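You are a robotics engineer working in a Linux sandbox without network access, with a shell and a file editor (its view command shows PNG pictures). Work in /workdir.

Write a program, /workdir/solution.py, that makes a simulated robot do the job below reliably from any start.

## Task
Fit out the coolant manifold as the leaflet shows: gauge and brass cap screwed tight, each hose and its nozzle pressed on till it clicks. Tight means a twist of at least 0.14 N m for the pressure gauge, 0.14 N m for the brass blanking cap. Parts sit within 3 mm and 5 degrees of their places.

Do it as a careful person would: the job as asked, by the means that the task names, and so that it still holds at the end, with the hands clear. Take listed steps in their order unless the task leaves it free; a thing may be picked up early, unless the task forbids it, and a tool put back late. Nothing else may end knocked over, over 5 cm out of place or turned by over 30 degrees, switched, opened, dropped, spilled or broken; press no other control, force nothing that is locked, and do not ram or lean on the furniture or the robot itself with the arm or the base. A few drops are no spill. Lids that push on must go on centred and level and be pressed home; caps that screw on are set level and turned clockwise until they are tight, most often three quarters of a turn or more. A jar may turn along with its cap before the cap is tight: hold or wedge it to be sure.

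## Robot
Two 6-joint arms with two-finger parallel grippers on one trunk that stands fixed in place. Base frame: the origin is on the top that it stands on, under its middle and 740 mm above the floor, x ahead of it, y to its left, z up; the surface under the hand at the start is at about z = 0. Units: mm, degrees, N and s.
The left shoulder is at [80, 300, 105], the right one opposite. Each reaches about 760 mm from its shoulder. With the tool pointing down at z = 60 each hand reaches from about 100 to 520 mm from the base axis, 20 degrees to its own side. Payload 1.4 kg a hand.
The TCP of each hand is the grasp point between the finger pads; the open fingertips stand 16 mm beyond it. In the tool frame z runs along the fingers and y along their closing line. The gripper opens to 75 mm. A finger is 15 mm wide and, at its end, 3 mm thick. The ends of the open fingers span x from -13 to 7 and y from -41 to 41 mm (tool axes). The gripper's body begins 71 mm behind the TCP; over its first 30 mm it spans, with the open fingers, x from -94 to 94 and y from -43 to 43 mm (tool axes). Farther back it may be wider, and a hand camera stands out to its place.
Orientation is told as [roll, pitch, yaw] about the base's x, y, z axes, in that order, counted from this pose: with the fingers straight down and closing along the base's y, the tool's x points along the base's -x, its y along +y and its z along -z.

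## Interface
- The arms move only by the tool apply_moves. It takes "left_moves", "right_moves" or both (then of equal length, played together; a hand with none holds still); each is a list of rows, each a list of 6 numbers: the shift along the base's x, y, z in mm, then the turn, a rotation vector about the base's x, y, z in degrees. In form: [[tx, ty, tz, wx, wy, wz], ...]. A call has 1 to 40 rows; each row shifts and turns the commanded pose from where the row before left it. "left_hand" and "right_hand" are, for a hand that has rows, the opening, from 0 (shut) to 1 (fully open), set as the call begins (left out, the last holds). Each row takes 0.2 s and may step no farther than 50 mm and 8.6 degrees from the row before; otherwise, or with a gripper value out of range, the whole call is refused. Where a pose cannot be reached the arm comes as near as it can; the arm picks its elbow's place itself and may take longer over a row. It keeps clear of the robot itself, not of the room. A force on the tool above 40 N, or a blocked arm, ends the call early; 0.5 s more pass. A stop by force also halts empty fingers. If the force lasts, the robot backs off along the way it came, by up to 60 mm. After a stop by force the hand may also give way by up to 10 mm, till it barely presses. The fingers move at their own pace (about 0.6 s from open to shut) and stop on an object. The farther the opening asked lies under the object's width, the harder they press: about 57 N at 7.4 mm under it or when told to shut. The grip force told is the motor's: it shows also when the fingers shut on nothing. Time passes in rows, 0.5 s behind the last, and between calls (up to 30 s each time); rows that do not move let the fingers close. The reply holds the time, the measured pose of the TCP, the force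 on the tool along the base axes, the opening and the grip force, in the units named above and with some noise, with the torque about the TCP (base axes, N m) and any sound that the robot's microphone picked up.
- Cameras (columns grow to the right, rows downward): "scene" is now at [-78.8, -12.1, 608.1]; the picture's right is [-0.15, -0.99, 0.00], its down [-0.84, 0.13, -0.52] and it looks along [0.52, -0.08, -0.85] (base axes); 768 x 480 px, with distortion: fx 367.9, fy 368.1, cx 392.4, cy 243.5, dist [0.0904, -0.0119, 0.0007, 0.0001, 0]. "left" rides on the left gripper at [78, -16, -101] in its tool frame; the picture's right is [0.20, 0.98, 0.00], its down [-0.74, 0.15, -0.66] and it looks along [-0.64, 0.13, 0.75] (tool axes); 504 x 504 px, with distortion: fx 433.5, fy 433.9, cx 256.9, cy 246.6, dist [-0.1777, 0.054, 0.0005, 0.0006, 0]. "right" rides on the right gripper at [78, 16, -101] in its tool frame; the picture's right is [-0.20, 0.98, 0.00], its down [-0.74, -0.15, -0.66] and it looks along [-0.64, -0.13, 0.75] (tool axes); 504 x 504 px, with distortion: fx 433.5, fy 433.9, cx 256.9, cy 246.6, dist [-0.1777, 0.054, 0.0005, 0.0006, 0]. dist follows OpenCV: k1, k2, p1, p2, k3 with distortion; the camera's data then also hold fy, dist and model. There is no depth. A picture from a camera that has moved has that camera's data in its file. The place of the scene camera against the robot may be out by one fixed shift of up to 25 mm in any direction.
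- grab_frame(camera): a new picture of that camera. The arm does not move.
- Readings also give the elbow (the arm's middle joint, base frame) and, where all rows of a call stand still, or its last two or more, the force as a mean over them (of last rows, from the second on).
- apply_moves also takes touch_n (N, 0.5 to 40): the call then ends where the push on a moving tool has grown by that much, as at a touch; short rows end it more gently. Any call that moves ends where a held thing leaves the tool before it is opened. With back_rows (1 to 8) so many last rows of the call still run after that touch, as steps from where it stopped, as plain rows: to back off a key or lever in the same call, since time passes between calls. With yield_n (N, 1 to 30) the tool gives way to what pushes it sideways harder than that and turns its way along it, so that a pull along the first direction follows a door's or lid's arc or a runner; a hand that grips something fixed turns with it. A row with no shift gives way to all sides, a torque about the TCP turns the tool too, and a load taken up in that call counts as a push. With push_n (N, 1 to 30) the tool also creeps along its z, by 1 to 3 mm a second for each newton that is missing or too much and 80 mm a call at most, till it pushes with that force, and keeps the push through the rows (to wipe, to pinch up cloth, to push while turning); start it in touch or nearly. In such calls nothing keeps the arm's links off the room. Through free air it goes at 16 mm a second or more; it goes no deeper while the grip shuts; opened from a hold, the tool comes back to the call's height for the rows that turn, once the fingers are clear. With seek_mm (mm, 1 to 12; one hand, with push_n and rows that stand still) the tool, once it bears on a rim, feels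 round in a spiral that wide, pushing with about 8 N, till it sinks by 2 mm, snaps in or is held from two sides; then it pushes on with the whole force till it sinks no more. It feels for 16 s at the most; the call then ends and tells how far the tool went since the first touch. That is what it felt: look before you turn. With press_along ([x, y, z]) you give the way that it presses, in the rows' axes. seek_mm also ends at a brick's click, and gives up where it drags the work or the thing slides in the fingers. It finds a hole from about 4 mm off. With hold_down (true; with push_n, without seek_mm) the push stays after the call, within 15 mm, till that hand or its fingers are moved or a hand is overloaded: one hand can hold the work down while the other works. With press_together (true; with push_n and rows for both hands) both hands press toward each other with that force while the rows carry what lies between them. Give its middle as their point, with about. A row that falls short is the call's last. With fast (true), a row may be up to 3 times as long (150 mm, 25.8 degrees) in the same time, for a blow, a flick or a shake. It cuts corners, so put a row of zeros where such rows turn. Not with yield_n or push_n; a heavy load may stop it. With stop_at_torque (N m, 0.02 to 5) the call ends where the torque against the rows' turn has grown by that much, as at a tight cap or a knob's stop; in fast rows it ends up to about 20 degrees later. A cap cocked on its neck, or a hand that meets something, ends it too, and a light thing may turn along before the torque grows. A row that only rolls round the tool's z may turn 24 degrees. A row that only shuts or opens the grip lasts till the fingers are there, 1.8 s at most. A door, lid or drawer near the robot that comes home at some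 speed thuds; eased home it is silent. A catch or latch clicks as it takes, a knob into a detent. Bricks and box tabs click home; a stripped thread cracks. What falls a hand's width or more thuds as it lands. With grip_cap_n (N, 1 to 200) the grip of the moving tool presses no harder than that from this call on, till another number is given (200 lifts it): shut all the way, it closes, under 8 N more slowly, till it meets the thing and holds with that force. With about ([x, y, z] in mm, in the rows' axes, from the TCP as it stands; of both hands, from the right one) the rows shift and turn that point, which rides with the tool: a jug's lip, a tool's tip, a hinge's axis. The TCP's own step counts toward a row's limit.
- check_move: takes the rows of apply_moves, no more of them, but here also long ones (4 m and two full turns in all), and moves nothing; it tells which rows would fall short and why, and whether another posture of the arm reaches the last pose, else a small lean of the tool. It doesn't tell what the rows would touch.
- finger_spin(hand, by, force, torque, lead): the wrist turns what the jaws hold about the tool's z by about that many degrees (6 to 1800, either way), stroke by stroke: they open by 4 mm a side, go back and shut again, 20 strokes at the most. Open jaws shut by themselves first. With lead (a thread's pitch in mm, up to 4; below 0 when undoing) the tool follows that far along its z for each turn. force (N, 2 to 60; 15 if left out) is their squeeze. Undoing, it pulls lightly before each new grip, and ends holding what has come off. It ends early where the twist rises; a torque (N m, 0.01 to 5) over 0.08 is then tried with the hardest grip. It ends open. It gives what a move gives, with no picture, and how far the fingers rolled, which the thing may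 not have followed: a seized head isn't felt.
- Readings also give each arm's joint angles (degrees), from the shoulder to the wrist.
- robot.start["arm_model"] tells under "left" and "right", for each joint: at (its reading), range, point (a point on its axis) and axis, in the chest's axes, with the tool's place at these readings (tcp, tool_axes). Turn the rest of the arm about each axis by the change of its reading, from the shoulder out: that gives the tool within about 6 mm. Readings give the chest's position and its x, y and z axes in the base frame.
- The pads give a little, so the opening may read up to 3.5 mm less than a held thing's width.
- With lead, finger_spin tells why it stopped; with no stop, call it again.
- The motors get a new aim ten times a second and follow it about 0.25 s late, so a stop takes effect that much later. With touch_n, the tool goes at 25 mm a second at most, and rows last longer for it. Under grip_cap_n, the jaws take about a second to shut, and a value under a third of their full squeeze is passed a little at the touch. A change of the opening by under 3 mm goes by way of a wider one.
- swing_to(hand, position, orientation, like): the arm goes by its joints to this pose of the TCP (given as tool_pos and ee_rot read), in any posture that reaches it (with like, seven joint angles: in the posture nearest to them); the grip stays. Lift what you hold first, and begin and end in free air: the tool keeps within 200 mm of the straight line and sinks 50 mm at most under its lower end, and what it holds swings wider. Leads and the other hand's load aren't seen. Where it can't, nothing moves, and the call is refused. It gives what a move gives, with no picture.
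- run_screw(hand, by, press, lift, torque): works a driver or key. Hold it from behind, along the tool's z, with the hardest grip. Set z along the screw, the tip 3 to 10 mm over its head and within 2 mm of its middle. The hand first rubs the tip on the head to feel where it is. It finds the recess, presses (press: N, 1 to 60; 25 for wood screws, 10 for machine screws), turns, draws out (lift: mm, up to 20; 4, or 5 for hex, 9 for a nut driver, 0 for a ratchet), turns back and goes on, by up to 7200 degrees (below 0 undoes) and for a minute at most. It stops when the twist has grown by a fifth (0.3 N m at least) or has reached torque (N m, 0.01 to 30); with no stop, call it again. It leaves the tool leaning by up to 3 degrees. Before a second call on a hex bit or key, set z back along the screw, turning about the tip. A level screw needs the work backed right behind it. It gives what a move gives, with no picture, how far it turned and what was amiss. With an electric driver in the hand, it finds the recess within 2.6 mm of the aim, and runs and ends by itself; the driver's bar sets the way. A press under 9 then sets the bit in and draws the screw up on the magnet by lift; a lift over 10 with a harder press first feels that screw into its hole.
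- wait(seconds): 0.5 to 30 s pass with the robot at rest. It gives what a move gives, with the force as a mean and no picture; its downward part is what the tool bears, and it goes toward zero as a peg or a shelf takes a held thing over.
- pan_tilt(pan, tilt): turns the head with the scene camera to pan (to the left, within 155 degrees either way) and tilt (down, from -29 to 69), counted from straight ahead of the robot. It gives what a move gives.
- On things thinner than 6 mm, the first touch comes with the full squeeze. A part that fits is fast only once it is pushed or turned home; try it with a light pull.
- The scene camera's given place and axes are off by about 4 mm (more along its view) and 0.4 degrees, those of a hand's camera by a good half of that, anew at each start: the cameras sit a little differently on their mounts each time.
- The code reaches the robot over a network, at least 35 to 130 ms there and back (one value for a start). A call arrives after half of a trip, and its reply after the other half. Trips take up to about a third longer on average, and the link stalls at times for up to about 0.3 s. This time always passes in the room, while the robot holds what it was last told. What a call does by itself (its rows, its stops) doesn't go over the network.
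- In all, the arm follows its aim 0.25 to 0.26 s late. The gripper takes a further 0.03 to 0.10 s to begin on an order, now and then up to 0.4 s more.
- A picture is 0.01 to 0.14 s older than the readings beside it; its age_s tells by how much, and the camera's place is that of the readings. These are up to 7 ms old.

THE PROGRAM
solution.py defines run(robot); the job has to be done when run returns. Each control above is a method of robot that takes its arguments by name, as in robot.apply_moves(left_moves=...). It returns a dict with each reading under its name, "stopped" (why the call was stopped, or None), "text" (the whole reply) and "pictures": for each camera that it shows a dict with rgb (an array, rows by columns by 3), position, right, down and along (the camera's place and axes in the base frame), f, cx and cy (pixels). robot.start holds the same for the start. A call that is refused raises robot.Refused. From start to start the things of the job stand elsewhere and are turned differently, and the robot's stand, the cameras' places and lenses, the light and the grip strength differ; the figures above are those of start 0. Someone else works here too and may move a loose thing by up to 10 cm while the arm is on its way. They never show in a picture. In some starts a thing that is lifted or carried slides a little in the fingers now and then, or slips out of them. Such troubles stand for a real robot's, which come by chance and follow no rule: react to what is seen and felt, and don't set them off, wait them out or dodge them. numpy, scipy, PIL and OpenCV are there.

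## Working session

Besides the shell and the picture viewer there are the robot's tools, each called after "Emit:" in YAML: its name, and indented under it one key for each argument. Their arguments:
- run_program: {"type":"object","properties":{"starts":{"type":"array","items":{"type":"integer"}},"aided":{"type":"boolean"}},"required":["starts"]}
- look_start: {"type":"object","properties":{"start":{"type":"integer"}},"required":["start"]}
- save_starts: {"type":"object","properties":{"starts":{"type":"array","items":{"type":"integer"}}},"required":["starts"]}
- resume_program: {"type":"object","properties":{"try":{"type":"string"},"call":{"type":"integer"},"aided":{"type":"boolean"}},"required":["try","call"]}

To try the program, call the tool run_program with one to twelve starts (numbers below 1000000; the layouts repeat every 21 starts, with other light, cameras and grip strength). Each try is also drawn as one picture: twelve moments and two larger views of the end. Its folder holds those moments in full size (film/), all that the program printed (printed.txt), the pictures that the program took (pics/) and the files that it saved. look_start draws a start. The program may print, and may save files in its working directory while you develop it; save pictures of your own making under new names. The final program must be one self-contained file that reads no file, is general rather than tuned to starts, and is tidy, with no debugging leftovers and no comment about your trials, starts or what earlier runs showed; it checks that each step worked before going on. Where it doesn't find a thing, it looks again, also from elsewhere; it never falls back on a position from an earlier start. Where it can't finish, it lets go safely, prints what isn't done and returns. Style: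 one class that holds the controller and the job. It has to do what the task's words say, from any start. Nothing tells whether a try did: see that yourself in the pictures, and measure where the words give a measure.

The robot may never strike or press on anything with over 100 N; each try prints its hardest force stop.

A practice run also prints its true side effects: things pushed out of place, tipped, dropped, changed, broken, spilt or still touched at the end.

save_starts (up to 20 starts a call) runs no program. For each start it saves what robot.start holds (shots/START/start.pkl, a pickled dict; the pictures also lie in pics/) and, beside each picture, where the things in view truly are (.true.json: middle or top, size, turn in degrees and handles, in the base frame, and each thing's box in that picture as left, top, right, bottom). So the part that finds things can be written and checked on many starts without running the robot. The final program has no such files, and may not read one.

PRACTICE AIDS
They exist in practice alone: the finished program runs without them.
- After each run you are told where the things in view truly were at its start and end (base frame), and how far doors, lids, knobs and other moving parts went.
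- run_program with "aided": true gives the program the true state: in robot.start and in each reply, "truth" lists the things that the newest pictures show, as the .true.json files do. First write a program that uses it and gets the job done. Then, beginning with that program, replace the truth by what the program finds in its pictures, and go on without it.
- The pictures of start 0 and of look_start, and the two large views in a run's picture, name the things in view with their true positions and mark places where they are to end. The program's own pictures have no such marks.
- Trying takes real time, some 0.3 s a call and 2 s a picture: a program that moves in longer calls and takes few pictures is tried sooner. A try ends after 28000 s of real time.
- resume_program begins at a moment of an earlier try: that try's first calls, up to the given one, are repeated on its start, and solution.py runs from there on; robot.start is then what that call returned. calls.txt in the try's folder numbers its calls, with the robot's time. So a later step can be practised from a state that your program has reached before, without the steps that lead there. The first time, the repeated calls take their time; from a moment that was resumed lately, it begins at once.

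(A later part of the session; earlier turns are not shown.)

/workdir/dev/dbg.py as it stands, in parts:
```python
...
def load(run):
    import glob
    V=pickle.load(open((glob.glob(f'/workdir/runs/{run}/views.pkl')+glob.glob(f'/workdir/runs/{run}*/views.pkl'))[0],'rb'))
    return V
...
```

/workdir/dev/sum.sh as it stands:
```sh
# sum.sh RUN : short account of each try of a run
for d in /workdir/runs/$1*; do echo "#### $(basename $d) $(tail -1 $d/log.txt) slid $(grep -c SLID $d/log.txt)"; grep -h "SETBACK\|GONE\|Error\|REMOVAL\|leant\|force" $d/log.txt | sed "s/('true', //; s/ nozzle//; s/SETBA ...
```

Emit:
run_program:
  starts: [8,9,10,14,15,16,17,20]
  aided: true

```text
start 8: the program ran to its end; ended at 877 s after 650 calls; force stops 0; side effects: none; picture: runs/029_start8/film.png
truly, at the start (base frame, mm): pressure gauge middle [426.0, -109.0, 17.0], turned -109.0 degrees; brass blanking cap middle [240.0, -246.0, 8.0], turned 65.0 degrees; long coolant hose middle [532.0, 121.0, 63.0], turned -76.0 degrees; medium coolant hose middle [480.0, 108.0, 49.0], turned -76.0 degrees; short coolant hose middle [210.0, -75.0, 25.0], turned 147.0 degrees; needle nozzle middle [412.0, -167.0, 20.0], turned 18.0 degrees; shower nozzle middle [224.0, -149.0, 16.0], turned -69.0 degrees; wide nozzle middle [288.0, -205.0, 14.0], turned -86.0 degrees; yellow collet middle [419.0, 282.0, 23.0], turned -90.0 degrees; blue collet middle [363.0, 282.0, 23.0], turned -90.0 degrees; ball stylus middle [419.0, 228.0, 47.0], turned -90.0 degrees; spot drill middle [363.0, 228.0, 43.0], turned -90.0 degrees; blue collet middle [307.0, 282.0, 23.0], turned -90.0 degrees; collet block middle [335.0, 255.0, 9.0], turned -90.0 degrees; nozzle peg board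 middle [340.0, -325.0, 9.0], turned -90.0 degrees; engraving point middle [307.0, 228.0, 42.0], turned -90.0 degrees
truly, at the end (base frame, mm): pressure gauge middle [340.0, -20.0, 51.0], turned 111.0 degrees; brass blanking cap middle [340.0, -220.0, 42.0], turned 144.0 degrees; long coolant hose middle [340.0, -120.0, 89.0], turned -75.0 degrees; medium coolant hose middle [340.0, -78.0, 75.0], turned -126.0 degrees; short coolant hose middle [340.0, -162.0, 61.0], turned -134.0 degrees; needle nozzle middle [340.0, -120.0, 154.0], turned -52.0 degrees; shower nozzle middle [340.0, -78.0, 122.0], turned -49.0 degrees; wide nozzle middle [340.0, -162.0, 92.0], turned -7.0 degrees; spot drill middle [363.0, 228.0, 43.0], turned -90.0 degrees; ball stylus middle [419.0, 228.0, 47.0], turned -90.0 degrees; engraving point middle [307.0, 228.0, 42.0], turned -90.0 degrees; edge finder middle [251.0, 228.0, 45.0], turned -90.0 degrees; blue collet middle [363.0, 282.0, 23.0], turned -90.0 degrees; blue collet middle [307.0, 282.0, 23.0], turned -90.0 degrees; yellow collet middle [419.0, 282.0, 23.0], turned -90.0 degrees; yellow collet middle [251.0, 282.0, 23.0], turned -90.0 degrees
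The manifold is fitted out.

start 9: the program ran to its end; ended at 761 s after 534 calls; force stops 0; side effects: none; picture: runs/029_start9/film.png
truly, at the start (base frame, mm): pressure gauge middle [231.0, -99.0, 17.0], turned -81.0 degrees; brass blanking cap middle [166.0, -169.0, 8.0], turned 58.0 degrees; long coolant hose middle [493.0, 56.0, 63.0], turned -105.0 degrees; medium coolant hose middle [441.0, 70.0, 49.0], turned -105.0 degrees; short coolant hose middle [106.0, -85.0, 25.0], turned -33.0 degrees; needle nozzle middle [254.0, -308.0, 20.0], turned 128.0 degrees; shower nozzle middle [433.0, -176.0, 16.0], turned 88.0 degrees; wide nozzle middle [273.0, -258.0, 14.0], turned 42.0 degrees; yellow collet middle [419.0, 232.0, 23.0], turned -90.0 degrees; blue collet middle [363.0, 232.0, 23.0], turned -90.0 degrees; blue collet middle [307.0, 232.0, 23.0], turned -90.0 degrees; ball stylus middle [419.0, 178.0, 47.0], turned -90.0 degrees; spot drill middle [363.0, 178.0, 43.0], turned -90.0 degrees; collet block middle [335.0, 205.0, 9.0], turned -90.0 degrees; nozzle peg board middle [340.0, -375.0, 9.0], turned -90.0 degrees; engraving point middle [307.0, 178.0, 42.0], turned -90.0 degrees
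truly, at the end (base frame, mm): pressure gauge middle [340.0, -70.0, 51.0], turned -11.0 degrees; brass blanking cap middle [340.0, -270.0, 42.0], turned 68.0 degrees; long coolant hose middle [340.0, -170.0, 89.0], turned -107.0 degrees; medium coolant hose middle [340.0, -128.0, 75.0], turned -174.0 degrees; short coolant hose middle [340.0, -212.0, 61.0], turned -14.0 degrees; needle nozzle middle [340.0, -170.0, 154.0], turned 78.0 degrees; shower nozzle middle [340.0, -128.0, 122.0], turned 117.0 degrees; wide nozzle middle [340.0, -212.0, 92.0], turned 162.0 degrees; nozzle peg board middle [340.0, -375.0, 9.0], turned -90.0 degrees; coolant manifold leaflet middle [619.0, -214.0, 133.0], turned -89.0 degrees; spot drill middle [363.0, 178.0, 43.0], turned -90.0 degrees; edge finder middle [251.0, 178.0, 45.0], turned -90.0 degrees; blue collet middle [307.0, 232.0, 23.0], turned -90.0 degrees; engraving point middle [307.0, 178.0, 42.0], turned -90.0 degrees; blue collet middle [363.0, 232.0, 23.0], turned -90.0 degrees; ball stylus middle [419.0, 178.0, 47.0], turned -90.0 degrees
The manifold is fitted out.

start 10: the program ran to its end; ended at 868 s after 597 calls; force stops 0; side effects: none; picture: runs/029_start10/film.png
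truly, at the start (base frame, mm): pressure gauge middle [248.0, -170.0, 17.0], turned 132.0 degrees; brass blanking cap middle [432.0, -255.0, 8.0], turned -123.0 degrees; long coolant hose middle [407.0, -5.0, 63.0], turned -84.0 degrees; medium coolant hose middle [354.0, -10.0, 49.0], turned -84.0 degrees; short coolant hose middle [279.0, -113.0, 25.0], turned 159.0 degrees; needle nozzle middle [173.0, -326.0, 20.0], turned 169.0 degrees; yellow collet middle [419.0, 182.0, 23.0], turned -90.0 degrees; blue collet middle [363.0, 182.0, 23.0], turned -90.0 degrees; blue collet middle [307.0, 182.0, 23.0], turned -90.0 degrees; knurled collet nut middle [255.0, 289.0, 11.0], turned -90.0 degrees; nozzle peg board middle [340.0, -425.0, 9.0], turned -90.0 degrees; knurled collet nut middle [255.0, 363.0, 11.0], turned -90.0 degrees; ball stylus middle [419.0, 128.0, 47.0], turned -90.0 degrees; spot drill middle [363.0, 128.0, 43.0], turned -90.0 degrees; collet block middle [335.0, 155.0, 9.0], turned -90.0 degrees; yellow collet middle [251.0, 182.0, 23.0], turned -90.0 degrees
truly, at the end (base frame, mm): pressure gauge middle [340.0, -120.0, 51.0], turned 123.0 degrees; brass blanking cap middle [340.0, -320.0, 42.0], turned -73.0 degrees; long coolant hose middle [340.0, -220.0, 89.0], turned -85.0 degrees; medium coolant hose middle [340.0, -178.0, 75.0], turned -105.0 degrees; short coolant hose middle [340.0, -262.0, 61.0], turned -172.0 degrees; needle nozzle middle [340.0, -220.0, 154.0], turned 120.0 degrees; shower nozzle middle [340.0, -178.0, 122.0], turned 34.0 degrees; wide nozzle middle [340.0, -262.0, 92.0], turned 134.0 degrees; blue collet middle [307.0, 182.0, 23.0], turned -90.0 degrees; blue collet middle [363.0, 182.0, 23.0], turned -90.0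 degrees; knurled collet nut middle [255.0, 289.0, 11.0], turned -90.0 degrees; spot drill middle [363.0, 128.0, 43.0], turned -90.0 degrees; edge finder middle [251.0, 128.0, 45.0], turned -90.0 degrees; engraving point middle [307.0, 128.0, 42.0], turned -90.0 degrees; knurled collet nut middle [255.0, 363.0, 11.0], turned -90.0 degrees; yellow collet middle [251.0, 182.0, 23.0], turned -90.0 degrees
The manifold is fitted out.

start 14: the program ran to its end; ended at 1287 s after 803 calls; force stops 0; side effects: none; picture: runs/029_start14/film.png
truly, at the start (base frame, mm): pressure gauge middle [433.0, -264.0, 17.0], turned 11.0 degrees; brass blanking cap middle [172.0, -329.0, 8.0], turned -42.0 degrees; long coolant hose middle [366.0, -28.0, 63.0], turned -118.0 degrees; medium coolant hose middle [319.0, -3.0, 49.0], turned -118.0 degrees; short coolant hose middle [423.0, -161.0, 25.0], turned 123.0 degrees; needle nozzle middle [223.0, -220.0, 20.0], turned 109.0 degrees; shower nozzle middle [284.0, -318.0, 16.0], turned 69.0 degrees; wide nozzle middle [249.0, -117.0, 14.0], turned 86.0 degrees; yellow collet middle [419.0, 182.0, 23.0], turned -90.0 degrees; blue collet middle [363.0, 182.0, 23.0], turned -90.0 degrees; blue collet middle [307.0, 182.0, 23.0], turned -90.0 degrees; coolant manifold leaflet middle [574.0, -293.0, 133.0], turned -91.0 degrees; knurled collet nut middle [255.0, 289.0, 11.0], turned -90.0 degrees; nozzle peg board middle [340.0, -425.0, 9.0], turned -90.0 degrees; ball stylus middle [419.0, 128.0, 47.0], turned -90.0 degrees; knurled collet nut middle [255.0, 363.0, 11.0], turned -90.0 degrees
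truly, at the end (base frame, mm): pressure gauge middle [340.0, -120.0, 51.0], turned -170.0 degrees; brass blanking cap middle [119.0, -329.0, 8.0], turned -42.0 degrees; long coolant hose middle [340.0, -220.0, 89.0], turned 84.0 degrees; medium coolant hose middle [340.0, -178.0, 75.0], turned -158.0 degrees; short coolant hose middle [340.0, -262.0, 61.0], turned 163.0 degrees; needle nozzle middle [340.0, -220.0, 154.0], turned 39.0 degrees; shower nozzle middle [340.0, -178.0, 122.0], turned -82.0 degrees; wide nozzle middle [340.0, -262.0, 92.0], turned -102.0 degrees; coolant manifold leaflet middle [574.0, -293.0, 133.0], turned -91.0 degrees; blue collet middle [363.0, 182.0, 23.0], turned -90.0 degrees; blue collet middle [307.0, 182.0, 23.0], turned -90.0 degrees; nozzle peg board middle [340.0, -425.0, 9.0], turned -90.0 degrees; spot drill middle [363.0, 128.0, 43.0], turned -90.0 degrees; knurled collet nut middle [255.0, 289.0, 11.0], turned -90.0 degrees; edge finder middle [251.0, 128.0, 45.0], turned -90.0 degrees; engraving point middle [307.0, 128.0, 42.0], turned -90.0 degrees
Setback in fit: no hand can get at it
Setback in fit: no hand can get at it
Setback in fit: no hand can get at it
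Setback in fit: no hand can get at it
Setback in fit: no hand can get at it
Setback in fit: no hand can get at it
Setback in fit: no hand can get at it
Setback in fit: no hand can get at it
Setback in fit: no hand can get at it
Setback in fit: no hand can get at it
Not done: brass blanking cap not fitted

start 15: the program ran to its end; ended at 832 s after 606 calls; force stops 0; side effects: none; picture: runs/029_start15/film.png
truly, at the start (base frame, mm): pressure gauge middle [426.0, -250.0, 17.0], turned -97.0 degrees; brass blanking cap middle [253.0, -231.0, 8.0], turned 29.0 degrees; long coolant hose middle [529.0, -11.0, 63.0], turned -94.0 degrees; medium coolant hose middle [475.0, -7.0, 49.0], turned -94.0 degrees; short coolant hose middle [58.0, -117.0, 25.0], turned 95.0 degrees; needle nozzle middle [270.0, -186.0, 20.0], turned -134.0 degrees; shower nozzle middle [258.0, -311.0, 16.0], turned -46.0 degrees; wide nozzle middle [183.0, -239.0, 14.0], turned -67.0 degrees; yellow collet middle [419.0, 182.0, 23.0], turned -90.0 degrees; blue collet middle [363.0, 182.0, 23.0], turned -90.0 degrees; blue collet middle [307.0, 182.0, 23.0], turned -90.0 degrees; knurled collet nut middle [255.0, 289.0, 11.0], turned -90.0 degrees; nozzle peg board middle [340.0, -425.0, 9.0], turned -90.0 degrees; ball stylus middle [419.0, 128.0, 47.0], turned -90.0 degrees; spot drill middle [363.0, 128.0, 43.0], turned -90.0 degrees; knurled collet nut middle [255.0, 363.0, 11.0], turned -90.0 degrees
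truly, at the end (base frame, mm): pressure gauge middle [340.0, -120.0, 51.0], turned -114.0 degrees; brass blanking cap middle [340.0, -320.0, 42.0], turned -101.0 degrees; long coolant hose middle [340.0, -220.0, 89.0], turned -94.0 degrees; medium coolant hose middle [340.0, -178.0, 75.0], turned -123.0 degrees; short coolant hose middle [340.0, -262.0, 61.0], turned 15.0 degrees; needle nozzle middle [339.0, -220.0, 154.0], turned 147.0 degrees; shower nozzle middle [340.0, -178.0, 122.0], turned 53.0 degrees; wide nozzle middle [340.0, -262.0, 92.0], turned 63.0 degrees; coolant manifold leaflet middle [588.0, -287.0, 133.0], turned -92.0 degrees; blue collet middle [363.0, 182.0, 23.0], turned -90.0 degrees; blue collet middle [307.0, 182.0, 23.0], turned -90.0 degrees; spot drill middle [363.0, 128.0, 43.0], turned -90.0 degrees; knurled collet nut middle [255.0, 289.0, 11.0], turned -90.0 degrees; yellow collet middle [419.0, 182.0, 23.0], turned -90.0 degrees; edge finder middle [251.0, 128.0, 45.0], turned -90.0 degrees; engraving point middle [307.0, 128.0, 42.0], turned -90.0 degrees
Setback in fit: it slipped out of the fingers
The manifold is fitted out.

start 16: the program ran to its end; ended at 767 s after 540 calls; force stops 0; side effects: none; picture: runs/029_start16/film.png
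truly, at the start (base frame, mm): pressure gauge middle [244.0, -305.0, 17.0], turned -77.0 degrees; brass blanking cap middle [176.0, -198.0, 8.0], turned -137.0 degrees; long coolant hose middle [289.0, -11.0, 63.0], turned -73.0 degrees; medium coolant hose middle [238.0, -27.0, 49.0], turned -73.0 degrees; short coolant hose middle [417.0, 14.0, 25.0], turned -98.0 degrees; needle nozzle middle [251.0, -198.0, 20.0], turned -84.0 degrees; shower nozzle middle [275.0, -518.0, 16.0], turned 24.0 degrees; yellow collet middle [419.0, 182.0, 23.0], turned -90.0 degrees; blue collet middle [363.0, 182.0, 23.0], turned -90.0 degrees; blue collet middle [307.0, 182.0, 23.0], turned -90.0 degrees; knurled collet nut middle [255.0, 289.0, 11.0], turned -90.0 degrees; nozzle peg board middle [340.0, -425.0, 9.0], turned -90.0 degrees; ball stylus middle [419.0, 128.0, 47.0], turned -90.0 degrees; knurled collet nut middle [255.0, 363.0, 11.0], turned -90.0 degrees; spot drill middle [363.0, 128.0, 43.0], turned -90.0 degrees; collet block middle [335.0, 155.0, 9.0], turned -90.0 degrees
truly, at the end (base frame, mm): pressure gauge middle [340.0, -120.0, 51.0], turned 43.0 degrees; brass blanking cap middle [340.0, -320.0, 42.0], turned -26.0 degrees; long coolant hose middle [340.0, -220.0, 89.0], turned -73.0 degrees; medium coolant hose middle [340.0, -178.0, 75.0], turned 127.0 degrees; short coolant hose middle [340.0, -262.0, 61.0], turned -19.0 degrees; needle nozzle middle [340.0, -220.0, 154.0], turned -34.0 degrees; shower nozzle middle [340.0, -178.0, 122.0], turned -147.0 degrees; wide nozzle middle [340.0, -262.0, 92.0], turned 68.0 degrees; coolant manifold leaflet middle [597.0, -232.0, 133.0], turned -94.0 degrees; blue collet middle [363.0, 182.0, 23.0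], turned -90.0 degrees; blue collet middle [307.0, 182.0, 23.0], turned -90.0 degrees; spot drill middle [363.0, 128.0, 43.0], turned -90.0 degrees; knurled collet nut middle [255.0, 289.0, 11.0], turned -90.0 degrees; edge finder middle [251.0, 128.0, 45.0], turned -90.0 degrees; engraving point middle [307.0, 128.0, 42.0], turned -90.0 degrees; yellow collet middle [419.0, 182.0, 23.0], turned -90.0 degrees
The manifold is fitted out.

start 17: the program ran to its end; ended at 1832 s after 1242 calls; force stops 0; side effects: none; picture: runs/029_start17/film.png
truly, at the start (base frame, mm): pressure gauge middle [311.0, 330.0, 17.0], turned -108.0 degrees; brass blanking cap middle [233.0, 277.0, 8.0], turned 93.0 degrees; long coolant hose middle [520.0, 325.0, 63.0], turned -121.0 degrees; medium coolant hose middle [474.0, 353.0, 49.0], turned -121.0 degrees; short coolant hose middle [237.0, 374.0, 25.0], turned -166.0 degrees; needle nozzle middle [389.0, 164.0, 20.0], turned -169.0 degrees; shower nozzle middle [149.0, 178.0, 16.0], turned -125.0 degrees; wide nozzle middle [-8.0, 196.0, 14.0], turned 106.0 degrees; hose peg board middle [451.0, 367.0, 9.0], turned -121.0 degrees; spot drill middle [559.0, 400.0, 43.0], turned -135.0 degrees; edge finder middle [480.0, 479.0, 45.0], turned -135.0 degrees; ball stylus middle [599.0, 360.0, 47.0], turned -135.0 degrees; collet block middle [559.0, 438.0, 9.0], turned -135.0 degrees; blue collet middle [558.0, 477.0, 23.0], turned -135.0 degrees; yellow collet middle [518.0, 517.0, 23.0], turned -135.0 degrees; coolant manifold leaflet middle [471.0, 23.0, 133.0], turned -133.0 degrees
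truly, at the end (base frame, mm): pressure gauge middle [368.0, 240.0, 51.0], turned -8.0 degrees; brass blanking cap middle [226.0, 99.0, 42.0], turned -47.0 degrees; long coolant hose middle [297.0, 170.0, 89.0], turned -121.0 degrees; medium coolant hose middle [327.0, 199.0, 75.0], turned 148.0 degrees; short coolant hose middle [267.0, 140.0, 61.0], turned -106.0 degrees; needle nozzle middle [297.0, 170.0, 154.0], turned -169.0 degrees; shower nozzle middle [327.0, 199.0, 122.0], turned -94.0 degrees; wide nozzle middle [268.0, 140.0, 93.0], turned 105.0 degrees
Setback in fit: it is not where it was
Setback in fit: it is not where it was
Setback in fit: it is not where it was
Setback in fit: it is not to be found
Setback in fit: it is not to be found
Setback in fit: it is not to be found
Setback in fit: it is not to be found
Setback in fit: it is not to be found
Setback in fit: it is not to be found
The manifold is fitted out.

start 20: the program ran to its end; ended at 787 s after 558 calls; force stops 0; side effects: none; picture: runs/029_start20/film.png
truly, at the start (base frame, mm): pressure gauge middle [434.0, -163.0, 17.0], turned 180.0 degrees; brass blanking cap middle [228.0, -136.0, 8.0], turned -76.0 degrees; long coolant hose middle [435.0, 119.0, 63.0], turned -96.0 degrees; medium coolant hose middle [382.0, 124.0, 49.0], turned -96.0 degrees; short coolant hose middle [283.0, -27.0, 25.0], turned 71.0 degrees; needle nozzle middle [444.0, -78.0, 20.0], turned -108.0 degrees; shower nozzle middle [176.0, -190.0, 16.0], turned -49.0 degrees; wide nozzle middle [311.0, -400.0, 14.0], turned -129.0 degrees; yellow collet middle [419.0, 282.0, 23.0], turned -90.0 degrees; blue collet middle [363.0, 282.0, 23.0], turned -90.0 degrees; ball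 stylus middle [419.0, 228.0, 47.0], turned -90.0 degrees; spot drill middle [363.0, 228.0, 43.0], turned -90.0 degrees; blue collet middle [307.0, 282.0, 23.0], turned -90.0 degrees; nozzle peg board middle [340.0, -325.0, 9.0], turned -90.0 degrees; collet block middle [335.0, 255.0, 9.0], turned -90.0 degrees; engraving point middle [307.0, 228.0, 42.0], turned -90.0 degrees
truly, at the end (base frame, mm): pressure gauge middle [340.0, -20.0, 51.0], turned -81.0 degrees; brass blanking cap middle [340.0, -220.0, 42.0], turned -66.0 degrees; long coolant hose middle [340.0, -120.0, 89.0], turned -96.0 degrees; medium coolant hose middle [340.0, -78.0, 75.0], turned -155.0 degrees; short coolant hose middle [340.0, -162.0, 61.0], turned 170.0 degrees; needle nozzle middle [340.0, -120.0, 154.0], turned 12.0 degrees; shower nozzle middle [340.0, -78.0, 122.0], turned -89.0 degrees; wide nozzle middle [340.0, -162.0, 92.0], turned 11.0 degrees; edge finder middle [251.0, 228.0, 45.0], turned -90.0 degrees; spot drill middle [363.0, 228.0, 43.0], turned -90.0 degrees; engraving point middle [307.0, 228.0, 42.0], turned -90.0 degrees; ball stylus middle [419.0, 228.0, 47.0], turned -90.0 degrees; blue collet middle [307.0, 282.0, 23.0], turned -90.0 degrees; nozzle peg board middle [340.0, -325.0, 9.0], turned -90.0 degrees; blue collet middle [363.0, 282.0, 23.0], turned -90.0 degrees; yellow collet middle [251.0, 282.0, 23.0], turned -90.0 degrees
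The manifold is fitted out.
```

```bash
cd /workdir; sh dev/sum.sh 029 12; grep -n "LOCATE\|DIRECT\|REMOVAL\|SETBACK\|STATE" runs/029_start14/log.txt | head -40
```

```text
#### 029_start10 real time 815 cpu 65 MB 300 slid 2
      1 REMOVAL BRAS(93,-35|1.9) right 15 lean 29 h 13 to [-131.4   25.7    0. ] 6.3s
turned 1080 1083
needle [0.2 0.1] [340, -220, 154], 0 shower [0.  0.5] [340, -178, 122], 0 wide [ 0.3 -1.6] [340, -262, 92], 2
The manifold is fitted out.
#### 029_start14 real time 1220 cpu 258 MB 329 slid 1
      1 REMOVAL PRES(92,-43|1.9) none 4.5s
      1 REMOVAL WIDE(-90,102|1.7) right 16 lean 22 h 13 to [-161.   185.3    0. ] 16.4s
      1 REMOVAL PRES(93,-44|1.6) none 5.0s
      1 REMOVAL SHOR(84,59|1.9) right 16 lean 37 h 25 to [ -14.8 -315.     0. ] 10.2s
      1 REMOVAL PRES(93,-44|1.6) none 5.7s
      1 REMOVAL LONG^(28,191|1.8) right 16 lean 48 h 55 to [-167.6 -252.9    0. ] 9.0s
      1 REMOVAL PRES(92,-44|1.6) right 8 lean 41 h 26 to [-154.1   89.4    0. ] 10.1s
      1 REMOVAL BRAS(-224,-110|1.7) none 4.9s
      1 REMOVAL SHOW(-56,-98|1.7) right 16 lean 28 h 28 to [-179.    75.6    0. ] 13.7s
      1 REMOVAL BRAS(-224,-110|1.7) none 3.9s
      1 ('no hand can get at it')
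      1 REMOVAL BRAS(-224,-110|1.7) none 4.6s
turned 1079
needle [ 0.7 -0.2] [340, -220, 154], 1 shower [0.3 0.9] [340, -178, 122], 1 wide [0.3 1.5] [340, -262, 92], 2
Not done: brass blanking cap not fitted
#### 029_start15 real time 782 cpu 66 MB 328 slid 1
      1 REMOVAL PRES(85,-30|1.9) right 13 lean 31 h 24 to [-136.  102.    0.] 11.2s
      1 ('it slipped out of the fingers')
turned 1078 1104
needle [-1.4 -0.1] [339, -220, 154], 2 shower [-0.   0.5] [340, -178, 122], 0 wide [ 0.7 -0.3] [340, -262, 92], 0
The manifold is fitted out.
#### 029_start16 real time 735 cpu 53 MB 299 slid 0
turned 1082 1102
needle [ 0.5 -0. ] [340, -220, 154], 0 shower [-0.4  0.5] [340, -178, 122], 0 wide [1.  0.6] [340, -262, 92], 1
The manifold is fitted out.
#### 029_start17 real time 1497 cpu 172 MB 338 slid 1
      1 REMOVAL NEED(69,62|1.9) none 9.4s
      3 ('it is not where it was')
      1 GONE needle 2 0.00 [-36.5  -5.2] [389.0, 164.0, 20.0], 0, -169.0)
      1 ('it is not to be found')
      1 GONE needle 2 0.01 [-36.5  -5.2] [389.0, 164.0, 20.0], 0, -169.0)
      1 ('it is not to be found')
      1 GONE needle 2 0.05 [-36.5  -5.2] [389.0, 164.0, 20.0], 0, -169.0)
      1 ('it is not to be found')
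      1 GONE needle 2 0.00 [-36.5  -5.2] [389.0, 164.0, 20.0], 0, -169.0)
      1 ('it is not to be found')
      1 GONE needle 2 0.01 [-33.5  15.3] [389.0, 164.0, 20.0], 0, -169.0)
      1 ('it is not to be found')
turned 1082 1090
shower [ 0.9 -0.1] [327, 199, 122], 1 wide [1.2 2. ] [268, 140, 93], 2 needle [0.4 0.6] [297, 170, 154], 1
The manifold is fitted out.
#### 029_start20 real time 733 cpu 64 MB 317 slid 1
      1 REMOVAL PRES(93,-43|1.8) right 16 lean -14 h 26 to [-151.8   74.1    0. ] 13.3s
turned 1081 1081
needle [0.8 0.3] [340, -120, 154], 0 shower [0.1 0.4] [340, -78, 122], 0 wide [0.7 0.7] [340, -162, 92], 1
The manifold is fitted out.
#### 029_start8 real time 821 cpu 69 MB 318 slid 2
      1 REMOVAL PRES(86,11|1.9) right 13 lean 36 h 26 to [-175.3  130.5    0. ] 10.5s
turned 1079 1104
needle [ 0.8 -0.1] [340, -120, 154], 0 shower [0.1 0.4] [340, -78, 122], 0 wide [0.6 0.7] [340, -162, 92], 1
The manifold is fitted out.
#### 029_start9 real time 735 cpu 52 MB 323 slid 1
turned 1079 1086
needle [0.7 0.2] [340, -170, 154], 0 shower [-0.4  0.7] [340, -128, 122], 1 wide [-0.4  0. ] [340, -212, 92], 0
The manifold is fitted out.
16:==== LOCATE pressure gauge
17:STATE st21.pkl call 21
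90:DIRECT PRES(92,-43|1.9) 0 cost 100.0  0.6s
95:REMOVAL PRES(92,-43|1.9) none 4.5s
100:REMOVAL WIDE(-90,102|1.7) right 16 lean 22 h 13 to [-161.   185.3    0. ] 16.4s
130:==== LOCATE pressure gauge
131:STATE st100.pkl call 100
180:DIRECT PRES(93,-44|1.6) 0 cost 100.0  0.6s
185:REMOVAL PRES(93,-44|1.6) none 5.0s
190:REMOVAL SHOR(84,59|1.9) right 16 lean 37 h 25 to [ -14.8 -315.     0. ] 10.2s
218:==== LOCATE pressure gauge
219:STATE st159.pkl call 159
272:DIRECT PRES(93,-44|1.6) 0 cost 100.0  0.5s
277:REMOVAL PRES(93,-44|1.6) none 5.7s
282:REMOVAL LONG^(28,191|1.8) right 16 lean 48 h 55 to [-167.6 -252.9    0. ] 9.0s
314:==== LOCATE pressure gauge
315:STATE st225.pkl call 225
332:DIRECT PRES(92,-44|1.6) 0 cost 100.0  1.4s
337:REMOVAL PRES(92,-44|1.6) right 8 lean 41 h 26 to [-154.1   89.4    0. ] 10.1s
366:==== LOCATE pressure gauge
367:STATE st261.pkl call 261
376:DIRECT PRES(-148,92|1.8) 13 cost 1.1 lean 0 h 26 0.8s
535:==== LOCATE brass blanking cap
536:STATE st418.pkl call 418
541:DIRECT BRAS(-224,-110|1.7) 0 cost 100.0  0.6s
546:REMOVAL BRAS(-224,-110|1.7) none 4.9s
551:REMOVAL SHOW(-56,-98|1.7) right 16 lean 28 h 28 to [-179.    75.6    0. ] 13.7s
576:==== LOCATE brass blanking cap
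577:STATE st441.pkl call 441
582:DIRECT BRAS(-224,-110|1.7) 0 cost 100.0  0.5s
587:REMOVAL BRAS(-224,-110|1.7) none 3.9s
588:SETBACK Setback('no hand can get at it')
589:STATE st444.pkl call 444
590:==== LOCATE brass blanking cap
591:STATE st444.pkl call 444
595:DIRECT BRAS(-224,-110|1.7) 0 cost 100.0  0.5s
600:REMOVAL BRAS(-224,-110|1.7) none 4.6s
601:SETBACK Setback('no hand can get at it')
602:STATE st445.pkl call 445
603:==== LOCATE brass blanking cap
```

View /workdir/runs/029_start14/film.png

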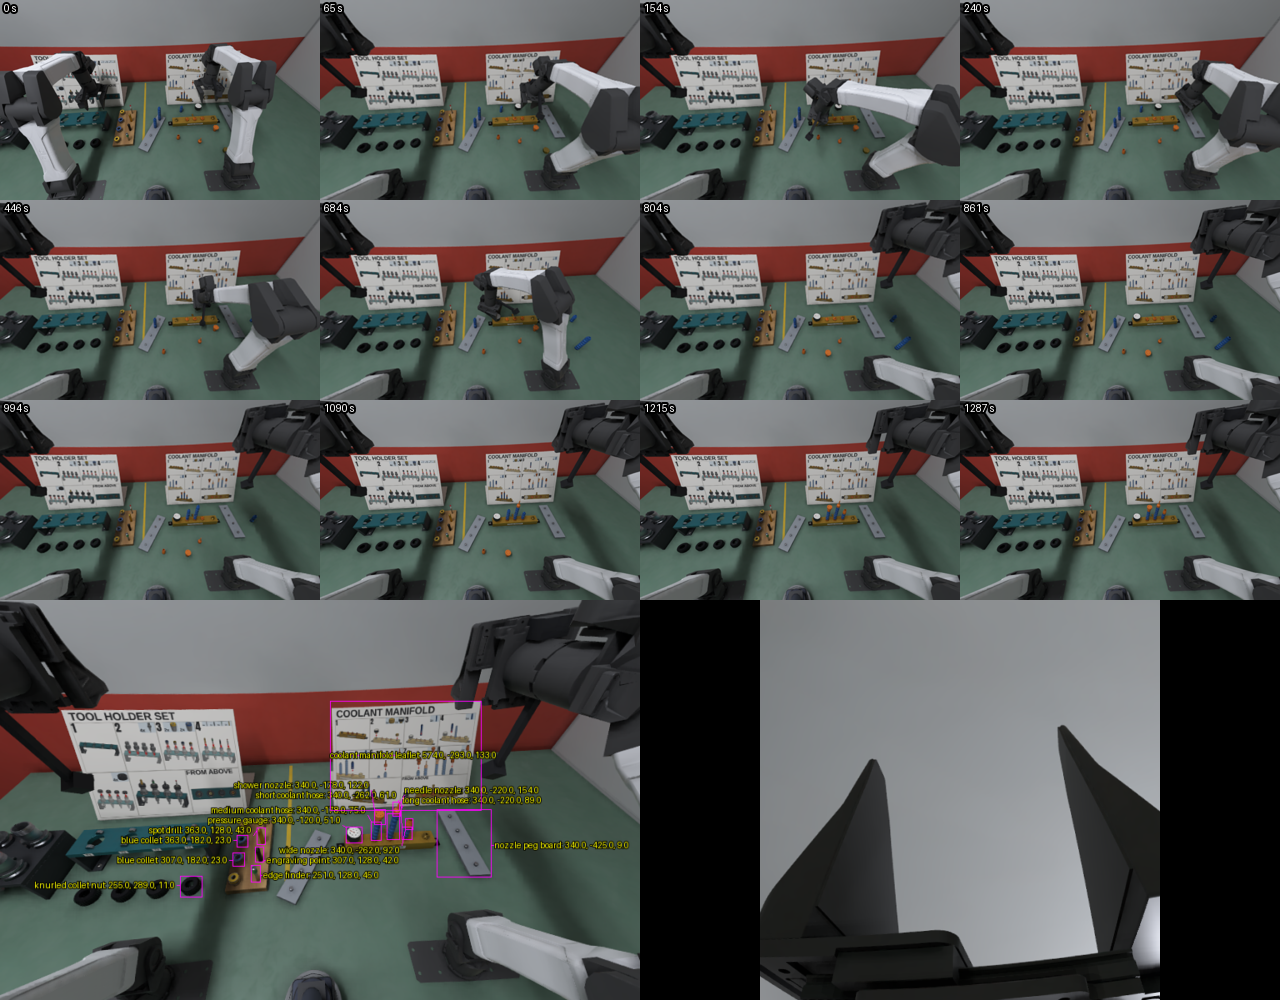

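```bash
cd /workdir; grep -n "LOCATE\|DIRECT\|REMOVAL\|SETBACK\|again\|grasped\|SET DOWN" runs/029_start17/log.txt | sed -n 8,60p | cut -c1-150
```

```text
169:   again [-1.4 -0.  -0.1  0.1  0.2 -0. ] [-121.9   31.4   -0.2]
174:   again [ 1.   0.  -0.2  0.1  0.3 -0. ] [-120.9   31.5   -0.3]
178:   grasped lean 0 h 11
357:==== LOCATE medium hose
371:DIRECT MEDI^(-6,256|1.8) 32 cost 2.8 lean 55 h 44 2.5s
372:==== LOCATE short hose
382:DIRECT SHOR(-188,103|1.8) 40 cost 2.3 lean 30 h 32 3.9s
383:==== LOCATE needle nozzle
393:DIRECT NEED(70,62|1.8) 3 cost 13.5 lean 33 h 12 0.9s
394:==== LOCATE shower nozzle
408:DIRECT SHOW(-109,-100|1.9) 22 cost 4.6 lean 42 h 28 1.0s
409:==== LOCATE wide nozzle
423:DIRECT WIDE(-230,-199|1.7) 4 cost 8.7 lean 1 h 12 2.4s
424:==== LOCATE long hose
438:DIRECT LONG^(47,270|1.8) 23 cost 1.4 lean 24 h 45 1.1s
442:   again [-0.9 -1.2 -1.3 -0.4  0.7  0. ] [ 46.1 268.7   8. ]
446:   again [ 2.6 -0.8  0.3 -0.3  0.3  0. ] [ 48.7 267.9   8.3]
454:   grasped lean 24 h 45
477:==== LOCATE medium hose
491:DIRECT MEDI^(-5,254|1.8) 30 cost 2.8 lean 55 h 40 1.3s
495:   again [-2.5  0.8  0.3 -0.   0.2  0. ] [ -7.5 255.4   9.6]
503:   again [ 1.7 -1.1  0.2  0.2 -0.  -0. ] [ -5.8 254.3   9.9]
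508:   grasped lean 55 h 40
539:==== LOCATE short hose
549:DIRECT SHOR(-187,103|1.8) 40 cost 1.7 lean 43 h 31 1.8s
553:   again [ 0.8 -0.7  1.8 -0.5  0.   0. ] [-186.7  102.7    0.9]
561:   again [0.1 0.3 0.  0.  0.2 0. ] [-186.6  103.     0.9]
565:   grasped lean 43 h 31
584:==== LOCATE needle nozzle
594:DIRECT NEED(69,62|1.9) 2 cost 15.3 lean 34 h 10 0.9s
599:REMOVAL NEED(69,62|1.9) none 9.4s
603:SETBACK Setback('it is not where it was')
607:==== LOCATE needle nozzle
637:DIRECT NEED(69,63|1.9) 3 cost 12.1 lean 33 h 13 1.1s
641:SETBACK Setback('it is not where it was')
645:==== LOCATE needle nozzle
655:DIRECT NEED(70,60|1.8) 2 cost 12.4 lean 35 h 13 0.9s
659:SETBACK Setback('it is not where it was')
663:==== LOCATE needle nozzle
783:SETBACK Setback('it is not to be found')
787:==== LOCATE needle nozzle
874:SETBACK Setback('it is not to be found')
878:==== LOCATE needle nozzle
974:SETBACK Setback('it is not to be found')
978:==== LOCATE shower nozzle
988:DIRECT SHOW(-110,-101|1.9) 23 cost 4.4 lean 45 h 28 1.2s
992:   again [ 0.7  0.1  0.8 -0.2 -0.2  0. ] [-109.8 -100.9    0.7]
996:   again [ 1.6 -0.2 -0.5  0.1 -0.2  0. ] [-108.2 -101.2    0.2]
999:   grasped lean 45 h 28
1020:==== LOCATE wide nozzle
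1030:DIRECT WIDE(-231,-198|1.8) 7 cost 9.9 lean -32 h 10 1.0s
1034:   again [-2.9 -1.7  0.5  0.5  1.  -0. ] [-233.8 -199.5    1.1]
1038:   again [ 1.  -0.5 -0.9  0.9  0.2 -0. ] [-232.9 -200.     0.3]
```

```bash
cd /workdir; sed -n 584,700p runs/029_start17/log.txt | cut -c1-170 | grep -v "^  [0-9]* [lr] " | head -70
```

```text
==== LOCATE needle nozzle
STATE st499.pkl call 499
502 scene 68
   found wide(-110,-94|0.8) need(-235,-197|0.6)
   loose SHOW(-109,-100|1.9) WIDE(-230,-199|1.7) need(70,61|1.8)
505 view 69 left - 
   found NEED(69,62|1.9)
   loose SHOW(-109,-100|1.9) WIDE(-230,-199|1.7) NEED(69,62|1.9)
DIRECT NEED(69,62|1.9) 2 cost 15.3 lean 34 h 10 0.9s
   spot NEED(-172,74|1.5) 16 cost 3.3 lean 28 h 14 1.2s
   spot NEED(-177,150|1.5) 28 cost 3.3 lean 31 h 13 1.1s
   spot NEED(-225,111|1.5) 22 cost 3.3 lean 26 h 12 1.0s
   spot NEED(-207,203|1.5) 29 cost 3.3 lean 30 h 13 1.1s
REMOVAL NEED(69,62|1.9) none 9.4s
509 view 70 left - 
SETBACK Setback('it is not where it was')
STATE st509.pkl call 509
==== LOCATE needle nozzle
STATE st511.pkl call 511
514 scene 71
   found wide(-110,-94|0.8) need(-235,-197|0.6)
   loose SHOW(-109,-100|1.9) WIDE(-230,-199|1.7) need(69,62|1.9)
517 view 72 left - 
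   found WIDE(70,61|1.7)
   loose SHOW(-109,-100|1.9) wide(-230,-199|1.7) WIDE(70,61|1.7)
520 view 73 left - 
   found wide(-230,-198|1.7)
   loose SHOW(-109,-100|1.9) WIDE(70,61|1.7) wide(-230,-198|1.7)
523 view 74 left - 
   found wide(-233,-196|1.7) show(-109,-97|1.7)
   loose SHOW(-109,-100|1.9) WIDE(70,61|1.7) wide(-233,-196|1.7)
526 view 75 left - 
   found wide(-233,-201|1.7)
   loose SHOW(-109,-100|1.9) WIDE(70,61|1.7) wide(-233,-201|1.7)
529 scene 76
   found wide(-110,-96|0.7) need(-235,-197|0.6)
   loose SHOW(-109,-100|1.9) wide(70,61|1.7) wide(-233,-201|1.7)
532 view 77 left - 
   found NEED(69,63|1.9)
   loose SHOW(-109,-100|1.9) wide(-233,-201|1.7) NEED(69,63|1.9)
DIRECT NEED(69,63|1.9) 3 cost 12.1 lean 33 h 13 1.1s
536 view 78 left - 
SETBACK Setback('it is not where it was')
STATE st536.pkl call 536
==== LOCATE needle nozzle
STATE st538.pkl call 538
541 scene 79
   found wide(-110,-94|0.8) need(-235,-197|0.6)
   loose SHOW(-109,-100|1.9) wide(-233,-201|1.7) need(69,63|1.9)
544 view 80 left placed [-1.3 -0.8  0.1 -0.   0.2  0.1]
   found NEED(70,60|1.8)
   loose SHOW(-109,-100|1.9) wide(-233,-201|1.7) NEED(70,60|1.8)
DIRECT NEED(70,60|1.8) 2 cost 12.4 lean 35 h 13 0.9s
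548 view 81 left - 
SETBACK Setback('it is not where it was')
STATE st548.pkl call 548
==== LOCATE needle nozzle
STATE st550.pkl call 550
553 scene 82
   found wide(-110,-94|0.8) need(-235,-197|0.6)
   loose SHOW(-109,-100|1.9) wide(-233,-201|1.7) need(70,60|1.8)
556 view 83 left - 
   found WIDE(69,61|1.9)
   loose SHOW(-109,-100|1.9) wide(-233,-201|1.7) WIDE(69,61|1.9)
559 scene 84
   found wide(-110,-96|0.7) need(-235,-197|0.7)
   loose SHOW(-109,-100|1.9) wide(-233,-201|1.7) wide(69,61|1.9)
562 view 85 left - 
   found WIDE(69,61|1.7)
   loose SHOW(-109,-100|1.9) wide(-233,-201|1.7) WIDE(69,61|1.7)
```

```bash
cd /workdir/dev; python3 vw.py 029_start17 69 70 72 73 78 83 -full
```

```text
(no output)
```

View /workdir/tmp/m.png

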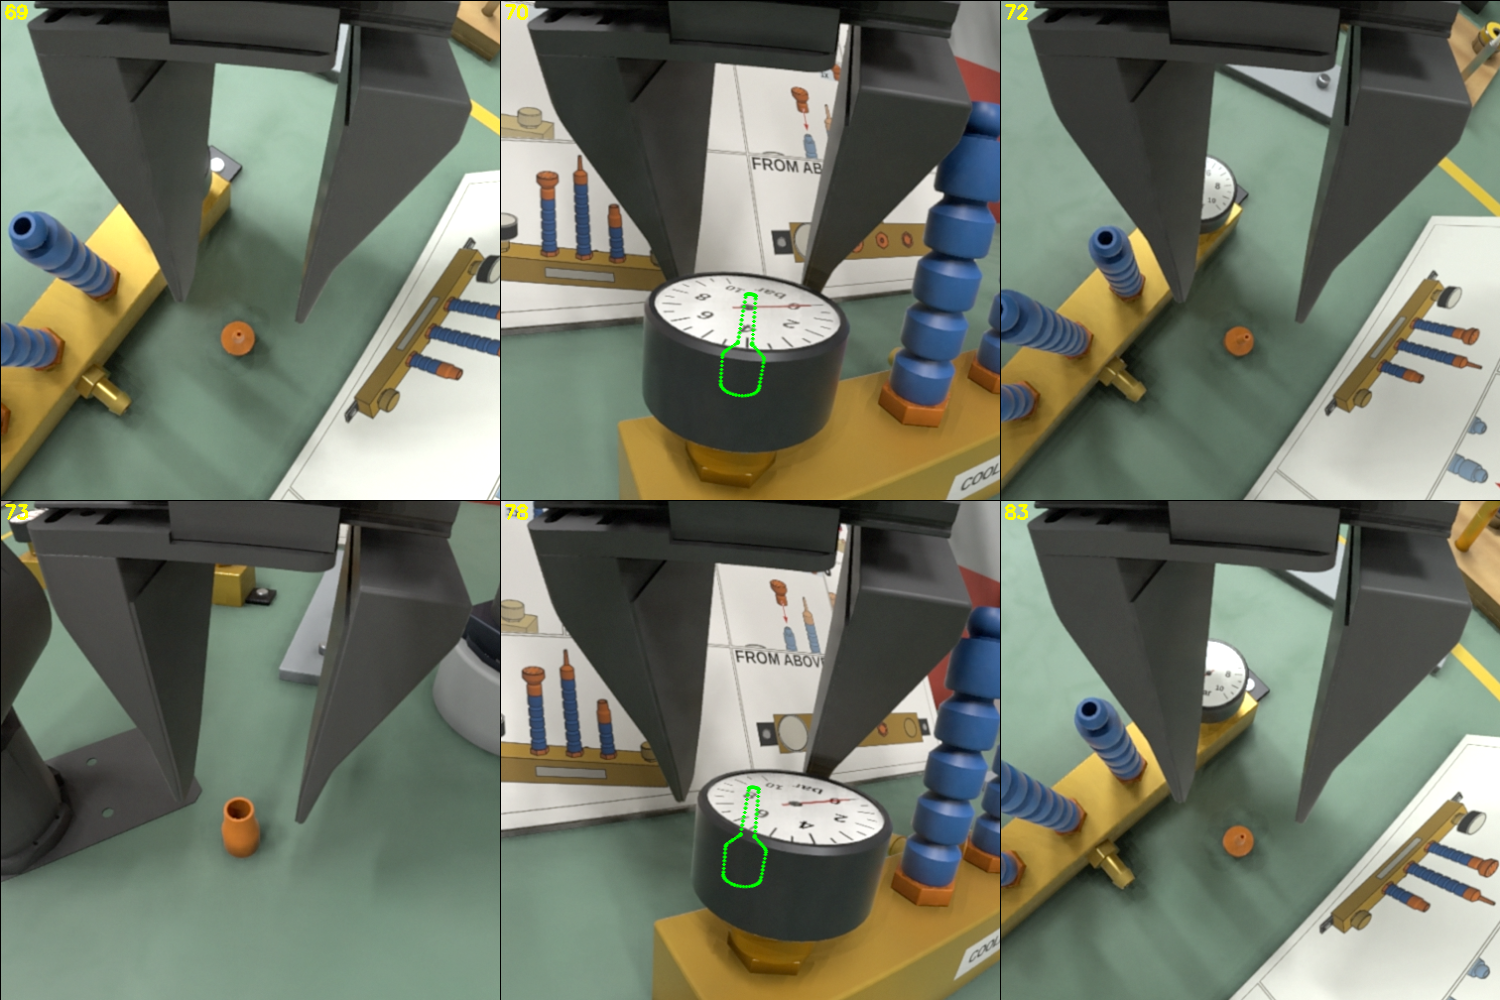

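```bash
cd /workdir; for s in 13; do grep -n "LOCATE\|DIRECT\|REMOVAL\|SETBACK\|again\|grasped\|SET DOWN" runs/028_start$s/log.txt | sed -n 12,70p | cut -c1-120; done; python3 - <<E
import json,glob
for k in (12,13,19):
    seen={}
    for f in glob.glob(f'/workdir/shots/{k}/pics/*.true.json')+glob.glob(f'/workdir/shots/{k}/*.true.json'):
        d=json.load(open(f)); 
        for t in (d if isinstance(d,list) else d.get('things',d)):
            if any(w in t['name'] for w in ('nozzle','hose','gauge','cap','manifold')): seen[t['name']]=t
    print(k,[(n[:12],t.get('centre'),t.get('tilt'),t.get('yaw')) for n,t in seen.items()])
E
```

```text
258:DIRECT MEDI^(88,244|1.9) 23 cost 4.1 lean 57 h 48 2.4s
259:==== LOCATE short hose
269:DIRECT SHOR(125,-0|1.8) 8 cost 5.6 lean 48 h 27 1.0s
270:==== LOCATE needle nozzle
280:DIRECT NEED~103(45,-113|1.9) 0 cost 100.0  0.3s
285:REMOVAL NEED~103(45,-113|1.9) right 11 lean -111 h 8 to [-133.6   34.1    0. ] 10.3s
289:   again [ 0.5  0.3 -0.1 -1.2  0.3  0.7] [  43.1 -132.    10.8]
293:   again [-0.3 -0.4 -2.1  3.1 -0.4 -0.3] [  42.8 -132.4    8.7]
299:   grasped lean -111 h 8
312:SET DOWN NEED~90(-134,34|1.5)
313:==== LOCATE needle nozzle
335:DIRECT NEED~96(-138,32|1.5) 0 cost 100.0  0.3s
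340:REMOVAL NEED~96(-138,32|1.5) right 13 lean -100 h 9 to [ -75.4 -341.2    0. ] 9.6s
344:   again [ 6.4  0.2  3.5  5.7  0.8 -9.8] [-131.1   52.3   12.3]
351:   again [ 1.3  1.  -1.1 -0.9  0.3 -0.6] [-129.7   53.3   11.2]
358:   grasped lean -100 h 9
364:SETBACK Setback('the move was stopped: stopped in row 10 (right hand): the held thing left the tool; the commanded p
368:==== LOCATE needle nozzle
378:DIRECT NEED~103(-19,202|1.8) 0 cost 100.0  0.0s
383:REMOVAL NEED~103(-19,202|1.8) right 8 lean 102 h 8 to [-132.3  170.7    0. ] 10.6s
387:   again [ 0.6 -1.7  0.3 -0.3  0.1 -0.4] [-33.6 187.8  12.7]
395:   again [-1.2  0.8  0.6  0.3 -0.4  0. ] [-34.8 188.6  13.3]
401:   grasped lean 102 h 8
414:SET DOWN NEED~90(-132,171|1.5)
415:==== LOCATE needle nozzle
425:DIRECT NEED~102(-136,176|1.8) 0 cost 100.0  0.0s
430:REMOVAL NEED~102(-136,176|1.8) right 6 lean 105 h 8 to [-131.7   78.3    0. ] 11.6s
434:   again [-0.4 -1.6  1.4 -0.6  0.1 -0.2] [-141.1  155.8   14.2]
442:   again [ 0.2 -0.3  0.5 -0.1  0.  -0.1] [-140.9  155.4   14.8]
450:   grasped lean 105 h 8
465:SET DOWN NEED~90(-132,78|1.5)
466:==== LOCATE needle nozzle
476:DIRECT NEED~103(-128,82|1.9) 0 cost 100.0  0.0s
481:REMOVAL NEED~103(-128,82|1.9) right 11 lean 94 h 8 to [-127.6  174.1    0. ] 10.8s
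485:   again [-1.  -1.8  1.1  0.   0.1  0.5] [-128.8   60.7   12.8]
491:   again [-0.   0.1  0.2  0.1 -0.  -0.1] [-128.8   60.8   13.1]
496:   grasped lean 94 h 8
510:SET DOWN NEED~89(-128,174|1.5)
511:==== LOCATE needle nozzle
521:DIRECT NEED~103(-130,179|1.9) 0 cost 100.0  0.0s
526:REMOVAL NEED~103(-130,179|1.9) right 10 lean 102 h 8 to [-133.9   64.5    0. ] 8.1s
530:   again [-0.8 -2.3  1.5 -0.3  0.1  0.2] [-133.7  157.2   13.9]
534:   again [-0.   0.   0.   0.4 -0.1 -0.1] [-133.8  157.2   14. ]
537:   grasped lean 102 h 8
552:SET DOWN NEED~89(-134,65|1.5)
553:==== LOCATE needle nozzle
563:DIRECT NEED~103(-134,69|1.9) 0 cost 100.0  0.0s
564:SETBACK Setback('no hand can get at it')
568:==== LOCATE shower nozzle
578:DIRECT SHOW(10,-274|1.9) 39 cost 1.8 lean 17 h 27 1.6s
579:==== LOCATE wide nozzle
589:DIRECT WIDE^(80,-167|1.9) 29 cost 3.6 lean 45 h 10 1.3s
590:==== LOCATE long hose
600:DIRECT LONG^(143,245|1.9) 23 cost 1.3 lean 33 h 55 1.5s
604:   again [ 0.3 -2.   0.6 -0.2  0.5  0. ] [142.7 243.1   9.8]
612:   again [-1.1 -0.1  1.3  0.2 -0.1 -0. ] [141.6 243.   11.1]
617:   grasped lean 33 h 55
637:==== LOCATE medium hose
647:DIRECT MEDI^(89,242|1.8) 28 cost 4.9 lean 54 h 40 2.1s
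12 [('pressure gau', [173.0, -213.0, 17.0], 0, 75.0), ('brass blanki', [354.0, -356.0, 13.0], 26, -81.0), ('long coolant', [403.0, -13.0, 63.0], 0, -90.0), ('medium coola', [349.0, -13.0, 49.0], 0, -90.0), ('short coolan', [242.0, -209.0, 25.0], 0, 88.0), ('needle nozzl', [419.0, -203.0, 20.0], 0, -172.0), ('shower nozzl', [258.0, -503.0, 16.0], 0, -48.0), ('nozzle peg b', [339.0, -412.0, 9.0], 0, -89.0)]
13 [('pressure gau', [306.0, -220.0, 17.0], 0, 111.0), ('brass blanki', [129.0, 13.0, 8.0], 0, -8.0), ('long coolant', [382.0, 121.0, 63.0], 0, -90.0), ('medium coola', [328.0, 121.0, 49.0], 0, -90.0), ('short coolan', [365.0, -121.0, 25.0], 0, -54.0), ('needle nozzl', [285.0, -233.0, 6.0], 103, 134.0), ('shower nozzl', [250.0, -393.0, 16.0], 0, 27.0), ('wide nozzle', [322.0, -286.0, 24.0], 0, -40.0), ('hose peg boa', [301.0, 121.0, 9.0], 0, -90.0), ('nozzle peg b', [268.0, -306.0, 9.0], 0, -91.0), ('coolant mani', [508.0, -156.0, 133.0], 0, -92.0)]
19 [('pressure gau', [448.0, -122.0, 17.0], 0, -130.0), ('brass blanki', [378.0, -71.0, 8.0], 0, -121.0), ('long coolant', [520.0, 93.0, 63.0], 0, -88.0), ('medium coola', [466.0, 91.0, 49.0], 0, -88.0), ('short coolan', [283.0, -195.0, 8.0], 90, 85.0), ('needle nozzl', [350.0, -411.0, 20.0], 0, 42.0), ('shower nozzl', [211.0, -192.0, 16.0], 0, -92.0), ('wide nozzle', [264.0, -348.0, 24.0], 0, 39.0)]
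```

```bash
cd /workdir; for d in runs/02[5789]_*; do awk -v d=$(basename $d) '/grasped/{g=NR; part=loc} /LOCATE/{loc=$3" "$4} /left the tool|slipped out/ && /SETBACK/{print d, loc, "lines since grasp", NR-g, "|", prev; want=1} /^DIRECT/ && want{print "      ->", $2, $3, $4, $5; want=0} /^  [0-9]+ [lr] /{prev=substr($0,1,90)}' $d/log.txt; done 2>/dev/null | cut -c1-190
```

```text
025_start3 needle nozzle lines since grasp 448 |   389 r 15  t 578.2 p [-44.4 -16.2 208.4] up [-11.1   0.7] F [0.8 0.1 0.8] M [0.01, -0.01,
025_start5 short hose lines since grasp 422 |   375 r 40  t 612.0 p [109.9 308.6 412.7] up [-25.8 -30.2] F [-1.6 -1.  -1.1] M [0.03, 0.0
025_start5 shower nozzle lines since grasp 546 |   462 r 15  t 736.8 p [ 37.3   3.8 249.5] up [-15.6  -6.8] F [ 0.7 -0.   0.5] M [-0.01, 0.
028_start13 needle nozzle lines since grasp 6 |   303 r 26  t 522.9 p [-16.7 -10.4 184.7] up [-35.2 -35.6] F [0.  1.3 0.2] M [0.03, 0.0, 0
      -> NEED~103(-19,202|1.8) 0 cost 100.0
028_start13 needle nozzle lines since grasp 6 |   1632 r 9  t 2326.2 p [ -43.5 -353.7   76.1] up [ 25.6 -51. ] F [-0.4  1.1 -0.4] M [-0.04
029_start15 pressure gauge lines since grasp 4 |   78 r 6  t 111.1 p [-181.8  127.9   79.1] up [ 1. -0.] F [-0.2  0.3  0.4] M [-0.01, -0.02
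      -> PRES(-180,133|1.8) 13 cost 1.1
```

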